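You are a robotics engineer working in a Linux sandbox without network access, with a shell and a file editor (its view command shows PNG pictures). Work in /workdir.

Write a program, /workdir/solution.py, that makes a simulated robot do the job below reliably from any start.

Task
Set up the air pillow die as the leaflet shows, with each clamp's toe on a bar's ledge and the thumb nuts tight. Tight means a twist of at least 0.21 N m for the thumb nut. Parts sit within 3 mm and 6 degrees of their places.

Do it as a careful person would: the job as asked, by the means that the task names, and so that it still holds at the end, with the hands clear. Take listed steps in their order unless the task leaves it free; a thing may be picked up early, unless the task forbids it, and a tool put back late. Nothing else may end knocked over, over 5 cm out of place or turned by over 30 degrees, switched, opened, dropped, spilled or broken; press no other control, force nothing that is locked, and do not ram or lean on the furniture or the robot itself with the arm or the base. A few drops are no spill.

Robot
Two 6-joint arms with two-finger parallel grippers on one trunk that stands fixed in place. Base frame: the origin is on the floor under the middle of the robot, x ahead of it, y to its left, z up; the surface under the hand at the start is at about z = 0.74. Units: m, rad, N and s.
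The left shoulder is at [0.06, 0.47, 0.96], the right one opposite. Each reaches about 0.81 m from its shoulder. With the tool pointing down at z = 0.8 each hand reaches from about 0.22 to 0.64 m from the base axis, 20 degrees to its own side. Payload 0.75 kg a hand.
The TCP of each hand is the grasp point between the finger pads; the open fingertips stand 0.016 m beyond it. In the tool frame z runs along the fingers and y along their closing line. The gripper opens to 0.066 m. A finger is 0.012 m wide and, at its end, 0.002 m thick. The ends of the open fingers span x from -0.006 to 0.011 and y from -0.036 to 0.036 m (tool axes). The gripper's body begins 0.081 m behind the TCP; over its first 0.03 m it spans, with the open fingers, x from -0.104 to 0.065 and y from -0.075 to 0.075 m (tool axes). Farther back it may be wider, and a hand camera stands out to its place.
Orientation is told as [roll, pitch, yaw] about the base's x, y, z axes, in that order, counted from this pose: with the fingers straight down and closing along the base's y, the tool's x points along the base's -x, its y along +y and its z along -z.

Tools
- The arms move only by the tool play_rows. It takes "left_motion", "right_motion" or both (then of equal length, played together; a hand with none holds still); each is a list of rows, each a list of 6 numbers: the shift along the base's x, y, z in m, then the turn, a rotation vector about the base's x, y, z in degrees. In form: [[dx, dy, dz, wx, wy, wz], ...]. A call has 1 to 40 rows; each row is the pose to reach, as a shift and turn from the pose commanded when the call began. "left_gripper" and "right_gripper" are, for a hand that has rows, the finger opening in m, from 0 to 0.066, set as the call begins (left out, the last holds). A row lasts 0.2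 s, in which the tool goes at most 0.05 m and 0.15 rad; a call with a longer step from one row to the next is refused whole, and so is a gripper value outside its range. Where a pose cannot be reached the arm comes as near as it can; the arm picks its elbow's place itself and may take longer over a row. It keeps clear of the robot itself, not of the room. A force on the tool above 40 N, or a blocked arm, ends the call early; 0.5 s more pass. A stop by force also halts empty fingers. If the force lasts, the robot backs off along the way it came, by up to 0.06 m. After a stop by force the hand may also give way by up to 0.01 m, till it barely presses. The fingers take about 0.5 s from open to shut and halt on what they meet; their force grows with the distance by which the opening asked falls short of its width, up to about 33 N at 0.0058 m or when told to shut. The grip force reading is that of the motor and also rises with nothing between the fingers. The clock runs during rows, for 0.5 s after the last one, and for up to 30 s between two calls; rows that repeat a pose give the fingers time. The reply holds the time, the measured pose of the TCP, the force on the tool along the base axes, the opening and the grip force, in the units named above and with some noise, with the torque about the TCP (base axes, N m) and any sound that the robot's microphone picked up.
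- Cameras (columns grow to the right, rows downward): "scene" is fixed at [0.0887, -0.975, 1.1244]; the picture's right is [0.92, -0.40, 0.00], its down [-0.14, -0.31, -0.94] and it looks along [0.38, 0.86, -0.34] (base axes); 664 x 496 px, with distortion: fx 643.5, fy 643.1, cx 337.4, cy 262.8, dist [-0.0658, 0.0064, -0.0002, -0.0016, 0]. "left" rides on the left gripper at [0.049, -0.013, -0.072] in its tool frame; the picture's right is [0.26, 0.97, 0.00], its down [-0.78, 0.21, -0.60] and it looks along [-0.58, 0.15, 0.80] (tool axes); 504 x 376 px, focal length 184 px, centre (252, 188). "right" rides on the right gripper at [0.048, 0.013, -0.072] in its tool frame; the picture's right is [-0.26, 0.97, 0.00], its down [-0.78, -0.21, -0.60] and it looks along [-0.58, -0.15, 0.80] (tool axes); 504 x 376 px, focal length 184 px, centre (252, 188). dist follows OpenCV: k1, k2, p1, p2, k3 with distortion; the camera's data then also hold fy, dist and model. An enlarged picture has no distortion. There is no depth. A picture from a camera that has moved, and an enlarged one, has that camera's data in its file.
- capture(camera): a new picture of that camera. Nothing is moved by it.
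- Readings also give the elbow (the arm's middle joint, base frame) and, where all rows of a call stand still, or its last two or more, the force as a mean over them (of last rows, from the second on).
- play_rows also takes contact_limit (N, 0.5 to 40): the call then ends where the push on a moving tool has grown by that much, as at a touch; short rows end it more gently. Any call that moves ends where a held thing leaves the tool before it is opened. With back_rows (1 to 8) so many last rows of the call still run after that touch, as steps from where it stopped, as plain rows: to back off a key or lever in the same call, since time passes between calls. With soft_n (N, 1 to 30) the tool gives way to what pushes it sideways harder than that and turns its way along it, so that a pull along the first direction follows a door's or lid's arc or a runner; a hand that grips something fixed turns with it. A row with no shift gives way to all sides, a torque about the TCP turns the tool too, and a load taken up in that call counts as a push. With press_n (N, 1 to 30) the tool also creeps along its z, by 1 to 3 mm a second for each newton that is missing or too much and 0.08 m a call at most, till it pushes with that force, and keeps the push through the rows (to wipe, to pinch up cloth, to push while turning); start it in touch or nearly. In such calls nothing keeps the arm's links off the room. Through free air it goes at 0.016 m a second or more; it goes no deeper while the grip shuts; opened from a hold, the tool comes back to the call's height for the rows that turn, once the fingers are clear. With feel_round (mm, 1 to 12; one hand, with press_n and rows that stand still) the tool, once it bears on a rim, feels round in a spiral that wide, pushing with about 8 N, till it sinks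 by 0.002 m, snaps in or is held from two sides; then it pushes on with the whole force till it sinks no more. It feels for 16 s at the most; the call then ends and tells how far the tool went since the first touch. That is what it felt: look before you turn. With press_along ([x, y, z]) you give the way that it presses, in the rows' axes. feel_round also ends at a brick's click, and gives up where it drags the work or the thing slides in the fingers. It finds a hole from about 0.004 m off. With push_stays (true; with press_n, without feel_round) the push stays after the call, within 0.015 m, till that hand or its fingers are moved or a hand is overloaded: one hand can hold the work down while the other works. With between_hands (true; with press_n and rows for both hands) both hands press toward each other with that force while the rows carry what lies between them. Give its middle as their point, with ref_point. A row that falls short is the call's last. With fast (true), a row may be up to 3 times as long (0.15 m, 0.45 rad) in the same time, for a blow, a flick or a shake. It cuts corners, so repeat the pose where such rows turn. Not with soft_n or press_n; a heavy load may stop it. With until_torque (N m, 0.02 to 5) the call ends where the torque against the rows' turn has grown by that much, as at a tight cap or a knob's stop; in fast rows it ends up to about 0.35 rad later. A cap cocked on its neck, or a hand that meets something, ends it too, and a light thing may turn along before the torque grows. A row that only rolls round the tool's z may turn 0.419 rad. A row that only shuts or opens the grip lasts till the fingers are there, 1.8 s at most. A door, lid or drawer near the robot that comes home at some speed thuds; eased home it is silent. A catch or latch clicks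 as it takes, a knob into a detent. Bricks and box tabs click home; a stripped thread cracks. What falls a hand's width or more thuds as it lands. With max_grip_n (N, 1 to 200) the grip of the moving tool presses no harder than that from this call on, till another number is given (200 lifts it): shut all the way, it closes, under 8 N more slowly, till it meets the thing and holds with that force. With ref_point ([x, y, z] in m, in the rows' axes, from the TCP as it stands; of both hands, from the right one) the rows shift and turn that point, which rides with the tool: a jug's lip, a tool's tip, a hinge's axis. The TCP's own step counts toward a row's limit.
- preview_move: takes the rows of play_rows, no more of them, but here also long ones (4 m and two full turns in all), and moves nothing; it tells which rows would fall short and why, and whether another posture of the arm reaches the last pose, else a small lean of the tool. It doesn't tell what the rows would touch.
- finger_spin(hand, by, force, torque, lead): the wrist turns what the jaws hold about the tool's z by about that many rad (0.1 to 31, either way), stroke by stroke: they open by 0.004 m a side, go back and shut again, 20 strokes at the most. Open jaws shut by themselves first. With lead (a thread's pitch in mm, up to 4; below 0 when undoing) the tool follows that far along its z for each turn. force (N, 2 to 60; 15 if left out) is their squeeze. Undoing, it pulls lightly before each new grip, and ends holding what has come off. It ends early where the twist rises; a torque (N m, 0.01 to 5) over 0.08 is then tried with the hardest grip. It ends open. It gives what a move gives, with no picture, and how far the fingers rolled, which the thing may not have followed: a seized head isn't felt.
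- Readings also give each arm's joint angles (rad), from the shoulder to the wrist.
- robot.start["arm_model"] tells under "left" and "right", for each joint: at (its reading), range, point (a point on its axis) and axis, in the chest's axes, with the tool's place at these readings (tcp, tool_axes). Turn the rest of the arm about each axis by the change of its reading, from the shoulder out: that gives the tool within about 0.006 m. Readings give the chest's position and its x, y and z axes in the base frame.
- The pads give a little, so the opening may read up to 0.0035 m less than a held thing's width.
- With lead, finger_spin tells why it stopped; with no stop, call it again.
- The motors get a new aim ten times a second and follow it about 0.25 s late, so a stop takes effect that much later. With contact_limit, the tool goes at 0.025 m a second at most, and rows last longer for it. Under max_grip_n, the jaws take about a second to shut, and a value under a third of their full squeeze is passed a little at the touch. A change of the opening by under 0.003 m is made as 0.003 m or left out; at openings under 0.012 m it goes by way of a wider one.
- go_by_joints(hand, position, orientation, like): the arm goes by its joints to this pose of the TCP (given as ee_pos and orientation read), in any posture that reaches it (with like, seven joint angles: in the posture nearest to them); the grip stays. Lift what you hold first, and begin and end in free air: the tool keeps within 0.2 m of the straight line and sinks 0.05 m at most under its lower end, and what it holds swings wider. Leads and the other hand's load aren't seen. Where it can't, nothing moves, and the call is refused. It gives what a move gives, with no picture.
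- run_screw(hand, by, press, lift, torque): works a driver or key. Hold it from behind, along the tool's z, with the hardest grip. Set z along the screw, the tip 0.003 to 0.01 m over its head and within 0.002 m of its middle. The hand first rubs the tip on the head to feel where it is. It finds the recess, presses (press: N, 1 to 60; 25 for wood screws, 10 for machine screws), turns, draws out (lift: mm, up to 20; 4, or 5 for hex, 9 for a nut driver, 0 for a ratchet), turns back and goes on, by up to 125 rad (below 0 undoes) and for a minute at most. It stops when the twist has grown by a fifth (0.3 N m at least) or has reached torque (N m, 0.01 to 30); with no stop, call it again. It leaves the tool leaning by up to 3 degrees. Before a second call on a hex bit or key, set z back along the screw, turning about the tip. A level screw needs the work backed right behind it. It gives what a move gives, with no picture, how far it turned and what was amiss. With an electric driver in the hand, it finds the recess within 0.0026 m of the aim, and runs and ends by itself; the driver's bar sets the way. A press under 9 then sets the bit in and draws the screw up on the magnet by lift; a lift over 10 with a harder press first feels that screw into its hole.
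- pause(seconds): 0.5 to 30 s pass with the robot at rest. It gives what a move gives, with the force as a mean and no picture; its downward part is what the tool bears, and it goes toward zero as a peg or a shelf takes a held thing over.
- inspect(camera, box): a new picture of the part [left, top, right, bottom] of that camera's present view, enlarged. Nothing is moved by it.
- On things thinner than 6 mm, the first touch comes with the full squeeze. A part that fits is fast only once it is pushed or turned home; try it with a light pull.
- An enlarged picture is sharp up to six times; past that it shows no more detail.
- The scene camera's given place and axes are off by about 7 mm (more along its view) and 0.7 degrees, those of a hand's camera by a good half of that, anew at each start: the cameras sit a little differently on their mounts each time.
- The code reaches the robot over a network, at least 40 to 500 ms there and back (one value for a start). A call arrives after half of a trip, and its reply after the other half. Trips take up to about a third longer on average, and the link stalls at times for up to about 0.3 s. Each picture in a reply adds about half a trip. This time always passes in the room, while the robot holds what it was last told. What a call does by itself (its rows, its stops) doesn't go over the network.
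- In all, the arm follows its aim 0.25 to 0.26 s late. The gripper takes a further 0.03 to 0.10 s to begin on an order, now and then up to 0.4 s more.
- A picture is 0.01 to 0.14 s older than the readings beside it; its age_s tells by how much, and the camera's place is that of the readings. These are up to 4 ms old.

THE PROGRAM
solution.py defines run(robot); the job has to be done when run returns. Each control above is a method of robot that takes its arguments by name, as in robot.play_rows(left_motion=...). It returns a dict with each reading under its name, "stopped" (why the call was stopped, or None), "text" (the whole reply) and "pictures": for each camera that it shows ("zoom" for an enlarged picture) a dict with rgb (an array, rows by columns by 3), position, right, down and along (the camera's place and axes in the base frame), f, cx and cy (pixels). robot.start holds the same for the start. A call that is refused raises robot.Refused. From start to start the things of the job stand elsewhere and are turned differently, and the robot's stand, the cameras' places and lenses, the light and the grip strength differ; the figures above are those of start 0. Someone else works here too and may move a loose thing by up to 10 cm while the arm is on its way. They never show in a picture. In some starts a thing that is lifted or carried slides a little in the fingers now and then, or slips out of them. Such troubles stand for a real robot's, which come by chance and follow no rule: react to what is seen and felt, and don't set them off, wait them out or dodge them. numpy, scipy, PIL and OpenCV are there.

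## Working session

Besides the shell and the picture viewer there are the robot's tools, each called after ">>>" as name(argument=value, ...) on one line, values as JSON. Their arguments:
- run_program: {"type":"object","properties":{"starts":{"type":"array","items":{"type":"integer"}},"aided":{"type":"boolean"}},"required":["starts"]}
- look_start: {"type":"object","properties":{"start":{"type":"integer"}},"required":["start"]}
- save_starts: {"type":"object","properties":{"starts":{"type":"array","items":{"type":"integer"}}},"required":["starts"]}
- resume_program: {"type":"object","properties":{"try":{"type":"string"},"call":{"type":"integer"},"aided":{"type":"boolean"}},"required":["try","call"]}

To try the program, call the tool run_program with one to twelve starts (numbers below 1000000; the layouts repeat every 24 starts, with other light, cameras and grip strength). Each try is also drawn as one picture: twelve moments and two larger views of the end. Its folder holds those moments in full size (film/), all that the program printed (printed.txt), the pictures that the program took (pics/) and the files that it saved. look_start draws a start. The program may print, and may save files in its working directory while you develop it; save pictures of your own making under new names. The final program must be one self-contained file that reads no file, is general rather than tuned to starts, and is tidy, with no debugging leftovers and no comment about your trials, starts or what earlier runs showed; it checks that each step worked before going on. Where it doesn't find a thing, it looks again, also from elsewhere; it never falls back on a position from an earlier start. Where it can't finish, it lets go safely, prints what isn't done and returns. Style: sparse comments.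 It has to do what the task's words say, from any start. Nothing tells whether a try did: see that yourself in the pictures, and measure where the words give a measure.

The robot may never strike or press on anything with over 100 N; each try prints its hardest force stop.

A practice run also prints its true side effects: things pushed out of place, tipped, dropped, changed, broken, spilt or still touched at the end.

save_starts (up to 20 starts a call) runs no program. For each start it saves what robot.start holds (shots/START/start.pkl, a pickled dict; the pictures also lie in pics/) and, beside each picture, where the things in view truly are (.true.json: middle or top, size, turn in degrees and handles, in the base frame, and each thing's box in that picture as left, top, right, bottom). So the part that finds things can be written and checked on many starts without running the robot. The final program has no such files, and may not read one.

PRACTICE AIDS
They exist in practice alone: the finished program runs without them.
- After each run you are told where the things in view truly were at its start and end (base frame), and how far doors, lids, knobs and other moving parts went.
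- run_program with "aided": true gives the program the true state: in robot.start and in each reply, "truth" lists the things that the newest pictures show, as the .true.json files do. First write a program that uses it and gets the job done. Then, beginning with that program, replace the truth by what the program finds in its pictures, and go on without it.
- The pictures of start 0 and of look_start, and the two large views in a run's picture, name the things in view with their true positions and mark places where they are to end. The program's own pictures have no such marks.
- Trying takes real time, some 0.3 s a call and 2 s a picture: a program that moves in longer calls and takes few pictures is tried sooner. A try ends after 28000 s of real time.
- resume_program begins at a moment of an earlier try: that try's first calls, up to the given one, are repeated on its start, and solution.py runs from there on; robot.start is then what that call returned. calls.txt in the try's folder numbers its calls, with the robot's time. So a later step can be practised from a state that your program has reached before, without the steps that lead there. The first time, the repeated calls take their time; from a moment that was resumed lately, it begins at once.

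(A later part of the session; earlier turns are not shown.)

```bash
cd /workdir; ls; ls src tmp; wc -l src/*.py; cat build.py; cat src/kin.py src/arm.py
```

```text
build.py
old
pics
runs
shots
solution.py
src
start0
tmp
src:
ORDER
arm.py
dev.py
e0.py
e1.py
e2.py
e3.py
e4.py
e5.py
e6.py
e7.py
e8.py
e9.py
exp_base.py
kin.py
mesh.py
models.py
move.py
plan.py
see.py
state.py
vis.py
world.py

tmp:
a.png
b.png
ba.py
bench0.pkl
bench1.pkl
bench10.pkl
bench11.pkl
bench12.pkl
bench13.pkl
bench14.pkl
bench15.pkl
bench16.pkl
bench17.pkl
bench18.pkl
bench19.pkl
bench2.pkl
bench20.pkl
bench21.pkl
bench22.pkl
bench23.pkl
bench3.pkl
bench4.pkl
bench5.pkl
bench6.pkl
bench7.pkl
bench8.pkl
bench9.pkl
c.png
cal.pkl
d.png
edit.py
err.pkl
fake.py
far.py
far2.py
far3.py
far4.py
fing.pkl
fing.py
k.py
layouts.pkl
lib.py
m0.png
m1.png
models0.py
mont.py
plate_ba.pkl
plate_ba2.pkl
plate_ba3.pkl
plate_init.pkl
plates.pkl
plates.py
s1.txt
s2.txt
sheet.py
snap.py
study.py
t.py
t1.py
t2.py
t3.py
top.png
top.py
views.pkl
why.py
zs.py
   185 src/arm.py
    60 src/dev.py
    18 src/e0.py
    19 src/e1.py
    52 src/e2.py
    35 src/e3.py
    13 src/e4.py
     7 src/e5.py
    84 src/e6.py
    85 src/e7.py
    92 src/e8.py
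    71 src/e9.py
    42 src/exp_base.py
   134 src/kin.py
    64 src/mesh.py
    73 src/models.py
   175 src/move.py
   208 src/plan.py
   227 src/see.py
     9 src/state.py
   206 src/vis.py
   133 src/world.py
  1992 total
import sys,re
final='--final' in sys.argv
names=[a for a in sys.argv[1:] if not a.startswith('--')]
BASE=open('/workdir/src/ORDER').read().split()
text=''.join(open(f'/workdir/src/{n}.py').read() for n in BASE+names+([] if final else ['dev']))
if final: text=''.join(l for l in text.splitlines(True) if '#DBG' not in l)
open('/workdir/solution.py','w').write(text)
compile(text,'solution.py','exec'); print(len(text.splitlines()),'lines')
"""Sets up the air pillow die. Lengths are in metres; the world frame is the middle of the plate's top."""
import functools
import itertools
import math

import cv2
import numpy as np
from scipy.spatial.transform import Rotation

PI = math.pi
DOWN = np.diag([-1.0, 1.0, -1.0, 1.0])


def norm(v):
    return np.linalg.norm(v, axis=-1)


def shift(x=0.0, y=0.0, z=0.0):
    t = np.tile(np.eye(4), np.broadcast(x, y, z).shape + (1, 1))
    t[..., 0, 3], t[..., 1, 3], t[..., 2, 3] = x, y, z
    return t


def swivel(i, j, a):
    t = np.tile(np.eye(4), np.shape(a) + (1, 1))
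    t[..., i, i] = t[..., j, j] = np.cos(a)
    t[..., j, i], t[..., i, j] = np.sin(a), -np.sin(a)
    return t


def rx(a):
    return swivel(1, 2, a)


def ry(a):
    return swivel(2, 0, a)


def rz(a):
    return swivel(0, 1, a)


def pose(axes, place):
    t = shift(*place)
    t[:3, :3] = Rotation.from_matrix(axes).as_matrix()
    return t


def inv(t):
    return np.linalg.inv(t)


def apply(t, pts):
    pts = np.asarray(pts, float)
    if t.ndim == 2:
        return pts @ t[:3, :3].T + t[:3, 3]
    return pts @ t[..., :3, :3].swapaxes(-1, -2) + (t[..., None, :3, 3] if pts.ndim > 1 else t[..., :3, 3])


def spin(v):
    t = np.eye(4)
    t[:3, :3] = Rotation.from_rotvec(v).as_matrix()
    return t


def rotvec(t):
    return Rotation.from_matrix(t[..., :3, :3].reshape(-1, 3, 3)).as_rotvec().reshape(t.shape[:-2] + (3,))


def nudge(t, step, pivot=np.zeros(3)):
    """Shift and turn a pose along its own axes, about a point of its own."""
    return t @ shift(*(step[:3] + pivot)) @ spin(step[3:]) @ shift(*-pivot)


def apart(t, ref, pivot=np.zeros(3)):
    d = inv(ref) @ t
    return np.concatenate([(d[..., :3, :3] @ pivot[..., None])[..., 0] + d[..., :3, 3] - pivot, rotvec(d)], -1)


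def heading(t):
    return np.arctan2(t[..., 1, 0], t[..., 0, 0])


def wrap(a):
    return (a + PI) % (2 * PI) - PI


class Chain:
    """Closed-form kinematics of one arm, with the joints of both arms counted the same way round."""

    def __init__(self, model, chest):
        pts = np.array(model["point"])
        side = np.sign(model["axis"][0][2])
        self.sign = np.array([side, 1, 1, side, 1, side])
        self.shoulder = pts[1] + chest
        self.upper, self.fore, self.hand = norm(pts[3] - pts[1]), norm(pts[5] - pts[3]), norm(model["tcp"] - pts[5])
        arm = pts[3] - pts[1]
        self.bend = math.atan2(norm(arm[:2]), arm[2]) - model["at"][1]
        self.limits = np.sort(np.delete(np.array(model["range"]), 2, 0) * self.sign[:, None]).T

    def links(self, q):
        q = np.moveaxis(q, -1, 0)
        waist = shift(*self.shoulder) @ rz(q[0])
        elbow = waist @ ry(q[1] + self.bend) @ shift(z=self.upper) @ ry(q[2] - self.bend)
        wrist = elbow @ shift(z=self.fore) @ rz(q[3])
        return waist, elbow, wrist, wrist @ ry(q[4]) @ rz(q[5]) @ shift(z=self.hand)

    def fk(self, q):
        return self.links(q)[3]

    def ik(self, t, elbow=0.0):
        x, y, z = np.moveaxis(t[..., :3, 3] - self.hand * t[..., :3, 2] - self.shoulder, -1, 0)
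        c = (x * x + y * y + z * z - self.upper ** 2 - self.fore ** 2) / (2 * self.upper * self.fore)
        e = np.arccos(np.clip(c, -1, math.cos(elbow)))
        a = np.arctan2(np.hypot(x, y), z) - np.arctan2(self.fore * np.sin(e), self.upper + self.fore * np.cos(e))
        m = ry(-a - e) @ rz(-np.arctan2(y, x)) @ t
        return np.stack([np.arctan2(y, x), a - self.bend, e + self.bend, np.arctan2(m[..., 1, 2], m[..., 0, 2]),
                         np.arccos(np.clip(m[..., 2, 2], -1, 1)), np.arctan2(m[..., 2, 1], -m[..., 2, 0])], -1)

    def torques(self, q, load=0.0):
        """What gravity puts on each joint, from rough masses of the links."""
        waist, elbow, wrist, tool = (t[..., :3, :] for t in self.links(q))
        load = np.asarray(load)[..., None]
        hand = tool[..., 2] * (0.07 + load * self.hand)
        fore = hand + (1.3 + load) * (wrist[..., 3] - elbow[..., 3])
        upper = fore + (2.2 + load) * (elbow[..., 3] - waist[..., 3])
        pairs = ((waist[..., 2], upper), (waist[..., 1], upper), (elbow[..., 1], fore), (wrist[..., 2], hand),
                 (wrist[..., 1], hand), (tool[..., 2], hand))
        return np.stack([9.8 * (a[..., 1] * m[..., 0] - a[..., 0] * m[..., 1]) for a, m in pairs], -1)


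def read_pose(reply, hand):
    a, b, c = reply[hand + "_orientation"]
    return shift(*reply[hand + "_ee_pos"]) @ rz(c) @ ry(b) @ rx(a) @ DOWN


def nominal_eye(side):
    axes = [[0.2565 * side, -0.7755, -0.577], [0.9665, 0.2057 * side, 0.1535 * side], [0, -0.597, 0.802]]
    return pose(axes, (0.0485, -0.0127 * side, -0.072))


def between(a, b, f):
    t = a @ spin(f * rotvec(inv(a) @ b))
    t[:3, 3] = a[:3, 3] + f * (b[:3, 3] - a[:3, 3])
    return t


def strides(a, b, reach, turn):
    """How many steps of at most `reach` and `turn` lie between poses."""
    d = apart(b, a)
    return np.maximum(norm(d[..., :3]) / reach, norm(d[..., 3:]) / turn)


class Posture:
    """An arm's true kinematics, learnt from its camera's sights of the plate."""

    # Doubt in the base's pose, the joints' zeros, their flex and the camera's mount.
    DOUBT = np.r_[0.03, 0.03, 0.005, 0.005, 0.005, 0.02, 0.025, 0.008, 0.008, 0.07, 0.04, 0.07, 0.0005,
                  [0.001] * 3, [0.007] * 3]
    NOISE = np.diag(np.r_[[0.00025] * 3, [0.0012] * 3] ** 2)
    ELBOW = 0.17

    def __init__(self, chain, base):
        self.chain, self.side = chain, np.sign(chain.shoulder[1])
        self.base0, self.eye0 = base, nominal_eye(self.side)
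        self.tool = inv(self.eye0)
        self.load = 0.0
        self.forget()

    def forget(self):
        self.sights, self.cover = [], np.diag(self.DOUBT ** 2)
        self.adopt(np.zeros(len(self.DOUBT)))

    def adopt(self, p):
        self.params = p
        self.base, self.eye = nudge(self.base0, p[:6]), nudge(self.eye0, p[13:])
        self.zero, self.flex = p[6:12], p[12]
        self.shoulder = apply(self.base, self.chain.shoulder)

    def camera(self, q, load=None):
        sag = self.flex * self.chain.torques(q, self.load if load is None else load)
        return self.base @ self.chain.fk(q + self.zero + sag) @ self.eye

    def fk(self, q):
        return self.camera(q) @ self.tool

    def ik(self, t, clip=False):
        """Joint readings for a tool pose; with clip, a pose out of reach is drawn toward the shoulder."""
        q = self.chain.ik(inv(self.base) @ t @ inv(self.eye @ self.tool), (self.ELBOW + 0.03) * clip) - self.zero
        return q - self.flex * self.chain.torques(q, self.load)

    def slack(self, q):
        """How far the joints are from their limits, a straight elbow and a straight wrist."""
        low = np.maximum(self.chain.limits[0] + 0.06, [-2, -2, self.chain.bend + self.ELBOW, -2.2, 0.3, -4])
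        high = np.minimum(self.chain.limits[1] - [0.06, 0, 0.06, 0.06, 0.06, 0.06], [2, 2, 2.7, 2.2, 4, 4])
        return np.minimum(q - low, high - q).min(-1)

    def slopes(self, function):
        p, value, columns = self.params, function(), []
        for step in np.eye(len(p)) * 1e-6:
            self.adopt(p + step)
            columns.append((function() - value) / 1e-6)
        self.adopt(p)
        return value, np.stack(columns, -1)

    def doubt(self, q):
        """Covariance of the plate's pose as the camera should see it, about the camera."""
        cam = self.camera(q)
        _, jac = self.slopes(lambda: apart(inv(self.camera(q)), inv(cam), cam[:3, 3]))
        return jac @ self.cover @ jac.T + self.NOISE

    def learn(self, q, fit):
        weight = inv(inv(fit.info / 2 + np.eye(6) * 10) + self.NOISE)
        self.sights.append((q, self.load, fit.t, inv(fit.t)[:3, 3], weight))
        qs, loads, seen, eyes, weights = map(np.array, zip(*self.sights))
        for _ in range(4 if len(qs) < 8 else 2):
            miss, jac = self.slopes(lambda: apart(inv(self.camera(qs, loads)), seen, eyes))
            chi = np.einsum("ni,nij,nj->n", miss, weights, miss)
            trust = 1 / (1 + chi / 15) if len(qs) > 3 else np.ones(len(qs))
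            pull = jac.swapaxes(1, 2) @ weights * trust[:, None, None]
            self.cover = inv((pull @ jac).sum(0) + np.diag(self.DOUBT ** -2))
            self.adopt(self.params - self.cover @ ((pull @ miss[..., None]).sum(0)[:, 0] + self.params / self.DOUBT ** 2))
        self.chi = chi  #DBG


class Arm(Posture):
    """Drives the soft joints: each aim leads its goal by the joint's sag and friction."""

    def __init__(self, robot, hand, base):
        super().__init__(Chain(robot.start["arm_model"][hand], np.array(robot.start["chest position"])), base)
        self.robot, self.hand = robot, hand
        self.held, self.grasp, self.lost = None, None, True
        self.bias = np.zeros((2, 6))
        self.note(robot.start)
        self.aim = self.q.copy()

    def note(self, reply):
        self.reply = reply
        self.q = self.chain.ik(read_pose(reply, self.hand))
        self.opening = reply[self.hand + "_opening"]

    @property
    def pose(self):
        return self.fk(self.q)

    def play(self, q):
        """The middle and half width of the band round its aim in which each joint sticks."""
        torque = self.chain.torques(q, self.load)
        sag = (np.array([0, 2.2, 0, 0, 0, 0]) + np.array([0, 2.25, 2.05, 10, 5.5, 0]) * torque) / 1000
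        stick = (np.array([2.5, 4.6, 4.5, 2.5, 1, 2.5]) + np.array([0, 1.28, 0.5, 0, 0, 0]) * np.abs(torque)) / 1000
        return sag + self.bias.mean(0), np.maximum(stick + (self.bias[1] - self.bias[0]) / 2, 0)

    def sync(self, q):
        aim = q - self.play(q)[0]
        t = self.chain.fk(aim)
        self.note(self.robot.go_by_joints(
            hand=self.hand, position=t[:3, 3].tolist(), like=np.insert(aim * self.chain.sign, 2, 0).tolist(),
            orientation=Rotation.from_matrix((t @ DOWN)[:3, :3]).as_euler("xyz").tolist()))
        self.aim, self.lost = aim, False

    def send(self, aims, opening=None, **options):
        aims = np.array([self.aim, *np.clip(aims, *self.chain.limits + [[0.001], [-0.001]])])
        poses = self.chain.fk(aims)
        counts = np.floor(strides(poses[:-1], poses[1:], 0.047, 0.142)).astype(int) + 1
        aims = np.vstack([np.linspace(a, b, n + 1)[1:] for a, b, n in zip(aims, aims[1:], counts)])
        if opening is not None:
            options[self.hand + "_gripper"] = opening
        for part in np.array_split(aims, len(aims) // 40 + 1):
            start, poses = self.chain.fk(self.aim), self.chain.fk(part)
            rows = np.c_[poses[:, :3, 3] - start[:3, 3], np.degrees(rotvec(poses @ inv(start)))]
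            self.note(self.robot.play_rows(**{self.hand + "_motion": rows.tolist()}, **options))
            self.aim = part[-1]
            if self.reply["stopped"]:
                dbg("STOP", self.reply["stopped"])  #DBG
                self.aim, self.lost = self.q - self.play(self.q)[0], True
                return False
        return True

    def follow(self, path, free=True, **options):
        """Lead the joints through a list of readings; in free air, learn from the miss."""
        q, way, turned, aims = self.q.copy(), np.zeros(6), self.q.copy(), []
        for goal, sag, stick in zip(path, *self.play(np.array(path))):
            moves = np.abs(goal - q) > 0.0005
            sign = np.where(moves, np.sign(goal - q), way)
            turned, way, q = np.where(sign != way, q, turned), sign, np.where(moves, goal, q)
            aims.append(q - sag + way * stick)
        before = self.q  #DBG
        done = self.send(aims + [aims[-1], q - sag], **options)
        keep("follow", hand=self.hand, before=before, goal=q, q=self.q, edge=aims[-1], aim=self.aim, way=way, turned=turned, n=len(path), load=self.load, free=free)  #DBG
        if done and free:
            for j in np.flatnonzero((q - turned) * way > 0.003):
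                self.bias[int(way[j] < 0), j] += 0.25 * np.clip(self.q[j] - q[j], -0.008, 0.008)
        return done

    def line(self, goal, step=0.01, start=None):
        start = self.pose if start is None else start
        n = int(strides(start, goal, step, min(0.12, 8 * step))) + 1
        return list(self.ik(np.array([between(start, goal, (i + 1) / n) for i in range(n)]), True))

    def arc(self, a, b, speed=1.0):
        fine = np.linspace(a, b, 25)
        poses = self.chain.fk(fine)
        way = np.r_[0, np.cumsum(strides(poses[:-1], poses[1:], 0.04 * speed, 0.135))]
        return list(a + np.outer(np.interp(np.linspace(0, way[-1], int(way[-1]) + 2), way, np.linspace(0, 1, 25)), b - a)[1:])

    def jaws(self, opening, **options):
        return self.send([self.aim], opening, **options)

    def shot(self, box=None):
        if box is None:
            return self.robot.capture(camera=self.hand)["pictures"][self.hand]
        return self.robot.inspect(camera=self.hand, box=[int(b) for b in box])["pictures"]["zoom"]

    def picture(self, box=None):
        pic = Picture(self.shot(box))
        pic.hide_fingers(self.tool, self.opening)
        if box is None:
            self.frame = pic
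        return pic
```

```bash
cd /workdir; cat src/world.py src/see.py
```

```text
TABLE = -0.016
ABOVE = 0.044
COUNT = {"ring": 1, "spot": 2, "corner": 4, "long": 2, "short": 2, "clamp": 4, "nut": 4}
BRASS = ("ring", "spot", "corner", "long", "short")
BARS = ("long", "short")
ROUND = ("ring", "spot", "nut")
STUDS = [rz(k * PI / 2) @ shift(d) for k, d in enumerate((0.102, 0.132, 0.102, 0.132))]
SEATS = {
    "ring": [shift(0, 0.04)],
    "spot": [shift(0, -0.0121), shift(0, -0.05)],
    "corner": [shift(0.03 * x, 0.06 * y, -0.006) @ rz(math.atan2(y, x)) @ shift(0.03) for x in (1, -1) for y in (1, -1)],
    "long": [rz(a) @ shift(0.06, 0, -0.006) for a in (0, PI)],
    "short": [rz(a) @ shift(0.09, 0, -0.006) for a in (PI / 2, -PI / 2)],
    "clamp": STUDS,
    "nut": [t @ shift(z=0.01) for t in STUDS],
}


def box(x0, x1, y0, y1, z0, z1, round_=0.0, frame=np.eye(4)):
    low, high = np.array([x0, y0, z0]) / 1000, np.array([x1, y1, z1]) / 1000
    return frame @ shift(*(low + high) / 2), (high - low) / 2, round_ / 1000


def post(r, z0, z1, frame=np.eye(4)):
    return box(-r, r, -r, r, z0, z1, r, frame)


def rib(half, frame=np.eye(4)):
    return [box(-6, 6, -half, half, 0, 24.5, 0, frame), box(-2.5, 2.5, -half, half, 0, 32, 0, frame),
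            box(0, 12, -half, half, 0, 5.7, 0, frame)]


SOLID = {
    "ring": [post(20, 0, 26)],
    "spot": [post(10, 0, 26)],
    "corner": [b for a in np.radians([-30, 0, 30]) for b in rib(9, shift(-0.03) @ rz(a) @ shift(0.0297))],
    "long": rib(59.2),
    "short": rib(29.2),
    "clamp": [box(-26, 14, -12, 12, 0, 10), box(-34, 0, -12, 12, 0, 6)],
    "nut": [post(14, 0, 14)],
}
FIXED = [box(-220, 900, -900, 900, -100, -16), box(-125, 125, -155, 155, -50, 0), post(12, -9, 7, SEATS["ring"][0]),
         *(post(4, -9, 9, t) for t in SEATS["spot"]), *(post(4, -9, 16, t) for t in STUDS),
         *(box(4, 16, y, y + 2.8, -9, 3.8, 0, t) for t in STUDS for y in (12.7, -15.5))]


def finger_points(opening):
    depth = np.array([15.7, 13, 10, 7, 4, 0, -5, -10, -16, -22, -28, -34, -40, -46, -53, -60]) / 1000
    x0, x1, y0, y1 = (np.interp(-depth, -FINGER[:, 0], FINGER[:, k]) for k in range(1, 5))
    return np.vstack([np.c_[x0 + (x1 - x0) * u, s * (opening / 2 + y0 + (y1 - y0) * v), depth, (0.0157 - depth) * 0.05]
                      for s in (1, -1) for u in (0, 0.33, 0.67, 1) for v in (0, 1)])


def body_points(side):
    """Points on the gripper's body, each with the room that it should be given."""
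    rail = [(x, y, z, 4) for x in (-24, 0, 24) for y in np.linspace(-76, 76, 14) for z in (-66, -99)]
    cube = [(x, y - 13 * side, z, 3) for x, z in ((45, -63), (56, -64), (63, -69), (70, -75), (72, -90))
            for y in (-13, -4, 4, 13)]
    depth_camera = [(x, y, z, 5) for x, z in ((-100, -92), (-111, -114), (-85, -98), (-70, -105), (-55, -112),
                                              (-62, -138), (-87, -126)) for y in (-23, -8, 8, 23)]
    wrist = [(0, 0, z, 42) for z in range(-120, -241, -30)]
    return np.array(rail + cube + depth_camera + wrist) / 1000


def part_points(part):
    mesh = part.mesh
    a, b = mesh.verts[mesh.edges].swapaxes(0, 1)
    pts = np.vstack([a + (b - a) * f for f in np.linspace(0, 1, int(norm(b - a).max() / 0.008) + 2)])
    pts = pts[np.unique(np.round(pts / 0.005), axis=0, return_index=True)[1]]
    return np.c_[pts, np.zeros(len(pts))]


def clearance(boxes, poses, cloud, cap=0.02):
    """For each pose, the least room between the cloud's points and the boxes."""
    pts = apply(poses.reshape(-1, 4, 4), cloud[:, :3]).reshape(-1, 3).astype(np.float32)
    pad = np.tile(cloud[:, 3], len(pts) // len(cloud))
    room = np.full(len(pts), cap)
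    low = np.flatnonzero(pts[:, 2] - pad < 0.035 + cap)
    for frame, half, radius in boxes:
        reach = np.abs(frame[:3, :3]) @ half + cap
        near = low if frame[2, 3] + reach[2] < 0.035 + cap else np.arange(len(pts))
        for k in (1, 0, 2):
            near = near[np.abs(pts[near, k] - frame[k, 3]) < reach[k] + pad[near]]
        if len(near):
            d = np.abs((pts[near] - frame[:3, 3]) @ frame[:3, :3]) - half + [radius, radius, 0]
            flat = norm(np.maximum(d[:, :2], 0)) + np.minimum(d[:, :2].max(1), 0) - radius
            gap = np.hypot(np.maximum(flat, 0), np.maximum(d[:, 2], 0)) + np.minimum(np.maximum(flat, d[:, 2]), 0)
            room[near] = np.minimum(room[near], gap - pad[near])
    return room.reshape(poses.shape[:-2] + (len(cloud),)).min(-1)


class Part:
    def __init__(self, kind, where):
        self.kind, self.mesh, self.pose, self.seat = kind, MESH[kind], where, None
        self.failures, self.tight = 0, False

    @property
    def centre(self):
        return apply(self.pose, self.mesh.centre)

    def boxes(self, where=None):
        return [((self.pose if where is None else where) @ t, half, r) for t, half, r in SOLID[self.kind]]


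class Bench:
    """What is known to stand where."""

    def __init__(self, base):
        self.base, self.parts, self.leads, self.leaflet = base, [], [], None

    def boxes(self, skip=None):
        out = FIXED + [box(-300, 178, -620, 620, 0, 834, 0, self.base)]
        if self.leaflet is not None:
            out.append(box(-6, 90, -222, 222, -20, 310, 0, self.leaflet @ ry(PI / 6)))
        return out + [b for p in self.parts if p is not skip for b in p.boxes()]

    def add(self, part):
        """A new sighting replaces what it overlaps, and the oldest of its kind if there are too many."""
        loose = [p for p in self.parts if p.seat is None]
        clash = [p for p in loose if clearance(p.boxes(), part.pose, part_points(part)) < -0.003]
        same = [p for p in self.parts if p.kind == part.kind and p not in clash]
        if len(same) >= COUNT[part.kind]:
            clash += sorted((p for p in same if p in loose), key=lambda p: norm(p.centre - part.centre))[:1]
        self.parts = [p for p in self.parts if p not in clash] + [part]

    def level(self, place):
        return np.where((np.abs(place[..., 0]) < 0.125) & (np.abs(place[..., 1]) < 0.155), 0.0, TABLE)

    def on_table(self, place, margin=0.0):
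        x, y = place[..., 0], place[..., 1]
        return (x > margin - 0.22) & (x < 0.36 - margin) & (np.abs(y) < 0.69 - margin)


def silhouette(pic, mesh, t, mask=None, scale=1.0):
    mask = np.zeros(np.round(pic.size[::-1] * scale).astype(int), np.uint8) if mask is None else mask
    cam = apply(t, mesh.verts)
    if cam[:, 2].max() > 0.01:
        cam[:, 2] = np.maximum(cam[:, 2], 0.003)
        uv = np.round(((pic.project(cam) + 0.5) * scale - 0.5) * 8).astype(np.int32)
        for k in np.flatnonzero(((inv(t)[:3, 3] - mesh.anchors) * mesh.normals).sum(1) > 0):
            cv2.fillPoly(mask, [uv[list(mesh.faces[k])]], 1, shift=3)
    return mask


def grown(mask, pixels):
    disc = cv2.getStructuringElement(cv2.MORPH_ELLIPSE, (2 * int(pixels) + 1,) * 2)
    return cv2.dilate(mask.astype(np.uint8), disc) > 0


def on_level(pic, cam, uv, z):
    """Where the rays of pixels meet a level plane; rays that do not go down end far away."""
    rays = pic.rays(uv) @ cam[:3, :3].T
    return cam[:3, 3] + rays * (cam[2, 3] - z) / np.maximum(-rays[..., 2:], 1e-3)


def zoom_box(pic, uv, margin=1.35):
    low, high = uv.min(0), uv.max(0)
    size = pic.size * np.clip(((high - low + 8) * margin / pic.size).max(), 0.2, 1)
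    corner = np.clip((low + high - size) / 2, 0, pic.size - size)
    return np.round(np.r_[corner, corner + size])


class View:
    """A hand camera's picture, split into brass, steel and bare table."""

    def __init__(self, bench, arm, box=None):
        self.bench, self.arm, self.pic = bench, arm, arm.picture(box)

    @property
    def cam(self):
        return self.arm.camera(self.arm.q)

    def others(self, skip=None):
        eye = inv(self.cam)
        out = [(p.mesh, eye @ p.pose) for p in self.bench.parts if p is not skip]
        held = self.arm.held
        return out + ([(held.mesh, self.arm.tool @ inv(self.arm.grasp))] if held not in (None, skip) else [])

    def split(self):
        pic, eye = self.pic, inv(self.cam)
        r, g, b = np.moveaxis(pic.tone, -1, 0)
        self.ground = on_level(pic, self.cam, np.indices(pic.size).T, TABLE)
        self.open = (pic.hidden == 0) & self.bench.on_table(self.ground, -0.03)
        if self.bench.leaflet is not None:
            self.open &= ~grown(silhouette(pic, MESH["leaflet"], eye @ self.bench.leaflet), pic.f / 70)
        self.plate_mask = grown(silhouette(pic, MESH["slab"], eye), pic.f / 110)
        self.bare = self.open & ~self.plate_mask & self.bench.on_table(self.ground, 0.006)
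        self.brass = (b + 4 < 0.62 * (np.minimum(r, g) + 4)) & (r > 0.8 * g) & self.open
        green = (g - (r + b) / 2) / (g + 60)
        table, window = (self.bare & ~self.brass & (green > 0.08)).astype(np.float32), (int(pic.f / 2.5),) * 2
        dark = g * cv2.blur(table, window) < 0.58 * cv2.blur(g * table, window)
        self.steel = ((green < 0.07) | dark) & self.bare & ~grown(self.brass, pic.f / 80)
        return self

    def mask(self, kind):
        """The pixels that have a kind's colour, and those where that can be told."""
        return (self.brass, self.open) if kind in BRASS else (self.steel, self.bare)

    def zoom(self, mesh, where):
        return View(self.bench, self.arm, zoom_box(self.pic, np.clip(
            self.pic.project(apply(inv(self.cam) @ where, mesh.verts)), 0, self.pic.size)))

    def fit(self, part, where, spread, reach=0.004):
        """A part's pose from its edges; the spread (or covariance) is about the world's axes."""
        t = inv(self.cam) @ where
        axes = np.kron(np.eye(2), where[:3, :3])
        px = max(reach * self.pic.f / max(apply(t, part.mesh.centre)[2], 0.05), 3)
        cover = spread if np.ndim(spread) == 2 else np.diag(np.square(spread))
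        fit = fit_edges([self.pic], part.mesh, t, axes.T @ cover @ axes, self.others(part),
                        reach=[r for r in (px, px / 2, px / 4) if r > 3] + [3], gap=5)
        fit.t = self.cam @ fit.t
        return fit


def standing(kind):
    return [0.01, 0.01, 0.0004, 0.004, 0.004, 0.001 if kind in ROUND else 0.2]


def guesses(view, kinds, blob, free):
    """Poses whose silhouettes cover a blob best."""
    pic, cam, scale = view.pic, view.cam, 0.25
    small = [cv2.resize(m.astype(np.float32), None, fx=scale, fy=scale, interpolation=cv2.INTER_AREA) for m in (blob, free)]
    wide = [np.pad(m, 16) for m in small]
    middle = np.argwhere(blob).mean(0)[::-1]
    floor = float(view.bench.level(on_level(pic, cam, middle, 0.008)))
    out = []
    for kind in kinds:
        mesh = MESH[kind]
        for yaw in np.arange(1 if kind in ROUND else 30) * PI / 15:
            def placed(uv):
                return shift(*on_level(pic, cam, uv, floor + mesh.centre[2])) @ rz(yaw) @ shift(*-mesh.centre)
            shape = silhouette(pic, mesh, inv(cam) @ placed(middle), scale=scale).astype(np.float32)
            if shape.sum() > 0.3 * small[0].sum():
                inside, outside = (cv2.matchTemplate(m, shape, cv2.TM_CCORR) for m in wide)
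                cover = inside / (small[0].sum() + 1.5 * outside)
                v, u = np.unravel_index(cover.argmax(), cover.shape)
                out.append((cover.max(), kind, placed(middle + (np.array([u, v]) - 16) / scale)))
    out.sort(key=lambda g: -g[0])
    return [g for g in out[:8] if g[0] > 0.8 * out[0][0]]


def identify(view, blob, brass):
    """The part that a blob of the wide picture shows, or None."""
    close = View(view.bench, view.arm, zoom_box(view.pic, np.argwhere(blob)[:, ::-1], 1.6)).split()
    pic, kinds = close.pic, [k for k in COUNT if (k in BRASS) == brass]
    colour, told = close.mask(kinds[0])
    for mesh, t in close.others():
        told = told & ~grown(silhouette(pic, mesh, t), 3)
    near = sample(grown(blob, 2).astype(np.uint8), view.pic.project(pic.rays(np.indices(pic.size).T))) > 0
    blob, free = colour & told & near, told & ~colour
    best, best_worth = None, 1.15
    for _, kind, where in guesses(close, kinds, blob, free) if blob.sum() > 200 else []:
        part = Part(kind, where)
        fit = close.fit(part, where, standing(kind))
        shape = silhouette(pic, part.mesh, inv(close.cam) @ fit.t) > 0
        whole = pic.shows(pic.project(apply(inv(close.cam) @ fit.t, part.mesh.verts)), 5).mean()
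        cover = (shape & blob).sum() / (blob.sum() + 1.5 * (shape & free).sum())
        worth = fit.score + cover
        keep("guess", kind=kind, t=fit.t, score=fit.score, worth=worth, whole=whole, cam=close.cam)  #DBG
        if worth > best_worth and fit.score > 0.45:
            sure = whole > (0.99 if kind in BARS else 0.8) and (shape & told).sum() > 0.6 * shape.sum()
            part.pose, best_worth = fit.t, worth
            best = part if sure and (kind != "short" or cover > 0.72) else None
    dbg("identify", best and best.kind, best and best.centre * 1000, best and math.degrees(heading(best.pose)), best_worth)  #DBG
    return best


def scan(view):
    """Forget loose parts that have gone from their places, and add the ones that are new."""
    bench, pic, eye = view.bench, view.split().pic, inv(view.cam)
    shapes = {p: silhouette(pic, p.mesh, eye @ p.pose) > 0 for p in bench.parts}
    known = np.zeros_like(view.open)
    if view.arm.held:
        known = grown(silhouette(pic, view.arm.held.mesh, view.arm.tool @ inv(view.arm.grasp)), 8)
    piles = sum(shapes.values(), known.astype(int))
    for part, shape in shapes.items():
        colour, told = view.mask(part.kind)
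        seen = shape & told & (piles == 1) & (~view.plate_mask | (part.pose[2, 3] > TABLE / 2))
        steep = view.cam[2, 3] - TABLE > 0.35 * norm(part.centre - view.cam[:3, 3])
        if part.seat is None and steep and seen.sum() > max(60, 0.4 * shape.sum()) and colour[seen].mean() < 0.25:
            dbg("gone", part.kind, part.centre * 1000, colour[seen].mean())  #DBG
            bench.parts.remove(part)
        else:
            known |= grown(shape, 2 + 0.002 * pic.f / max(apply(eye, part.centre)[2], 0.05))
    rays = view.ground - view.cam[:3, 3]
    depth, fall = rays @ view.cam[:3, 2], -rays[..., 2] / norm(rays)
    clear = view.open & (fall > 0.55) & (norm(rays) < 0.55)
    edges = cv2.morphologyEx(pic.tone, cv2.MORPH_GRADIENT, np.ones((5, 5))).max(2) / 4
    for brass, colour in ((True, view.brass), (False, view.steel)):
        count, labels = cv2.connectedComponents(cv2.morphologyEx((colour & ~known).astype(np.uint8), cv2.MORPH_OPEN, np.ones((3, 3))))
        for blob in (labels == k for k in range(1, count)):
            area = ((depth[blob] / pic.f) ** 2 * depth[blob] / norm(rays[blob]) / fall[blob]).sum()
            rim = grown(blob, 3) & ~blob
            if 1.6e-4 < area < 0.012 and clear[blob].mean() > 0.5 and (brass or np.median(edges[rim]) > 5):
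                part = identify(view, blob, brass) if view.open[rim].mean() > 0.8 and blob[2:-2, 2:-2].sum() == blob.sum() else None
                if part:
                    bench.add(part)
                elif brass or view.bare[rim].mean() > 0.6:
                    bench.leads.append(on_level(pic, view.cam, np.argwhere(blob).mean(0)[::-1], TABLE + 0.01))
    return clear


def sight_plate(view):
    """Teach the arm where its camera is; tells whether the plate was seen."""
    arm, pic, cam, plate = view.arm, view.pic, view.cam, MESH["plate"]
    guess, doubt, others = inv(cam), 5 * arm.doubt(arm.q), view.others()
    spread = np.sqrt(np.diag(doubt))
    blur = pic.f * (spread[3:].max() + spread[:3].max() / max(cam[2, 3], 0.05))

    def refine(t, reach):
        return fit_edges([pic], plate, t, doubt, others, reach, guess, cam[:3, 3])

    fit = refine(guess, (max(min(blur, 8), 3), 3, 2))
    if blur > 8 and fit.score < 0.75:
        seeds = [s for roll in np.linspace(-0.15, 0.15, 7) for s in slide_search(pic, plate, rz(roll) @ guess, min(blur, 80))]
        seeds.sort(key=lambda s: -s[0])
        fit = max([fit] + [refine(t, (16, 12, 8, 4, 2)) for _, t in seeds[:8]], key=lambda f: f.score)
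        fit = max([fit] + [refine(t, (8, 4, 2)) for _, t in slide_search(pic, plate, fit.t, 20)], key=lambda f: f.score)
    miss = apart(fit.t, guess, cam[:3, 3])
    chi = miss @ inv(doubt) @ miss
    good = fit.count > 70 and (fit.score > 0.62 and chi < 12 or fit.score > 0.5 and chi < 3 and blur < 8)
    keep("plate", hand=arm.hand, q=arm.q, fit=fit, cam=cam, good=good, load=arm.load, tcp=apply(inv(fit.t), arm.tool[:3, 3]) - arm.pose[:3, 3])  #DBG
    if not good and fit.count > 70: dbg("plate?", fit.score, fit.count, miss * 1000)  #DBG
    if good:
        arm.learn(arm.q, fit)
    return good


def sight_fingers(arm):
    """Measure how the camera sits on the gripper."""
    wide, close = (Picture(arm.shot(box)) for box in (None, (168, 100, 336, 226)))
    mesh, pivot = fingers_mesh(arm.opening), arm.eye0[:3, 3]
    fit = fit_edges([wide], mesh, arm.tool, [0.004] * 6, reach=(16, 12, 8, 4), pivot=pivot, gap=4)
    fit = fit_edges([wide, close], mesh, fit.t, [0.004] * 6, reach=(8, 4, 2, 2), prior=arm.tool, pivot=pivot, gap=4)
    dbg("fingers", arm.hand, fit.score, apart(fit.t, arm.tool, pivot) * 1000)  #DBG
    if fit.score > 0.8:
        arm.tool, arm.eye0 = fit.t, inv(fit.t)
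        arm.adopt(arm.params)
    return fit.score > 0.8


def find_plate(pic):
    """The plate's pose in the scene camera's frame."""
    plate = MESH["plate"]
    seeds = [s for x in (0.4, 0.56) for y in (-0.15, -0.05, 0.05, 0.15)
             for s in slide_search(pic, plate, inv(pic.told) @ shift(x, y, 0.74 - TABLE), 70, count=2)]
    seeds.sort(key=lambda s: -s[0])
    return max((fit_edges([pic], plate, t, [0.06] * 3 + [0.015, 0.015, 0.025], reach=(12, 8, 4, 2))
                for _, t in seeds[:8]), key=lambda f: f.score)


def find_leaflet(pic, cam, starts, spread, others=()):
    mesh, eye = MESH["leaflet"], inv(cam)
    fits = [fit_edges([pic], mesh, eye @ t, [spread, spread, 0.003, 0.008, 0.008, 4 * spread], others, (16, 10, 6, 3), pivot=np.zeros(3))
            for t in starts]
    best = max(fits, key=lambda f: f.score)
    best.t = cam @ best.t
    return best
```

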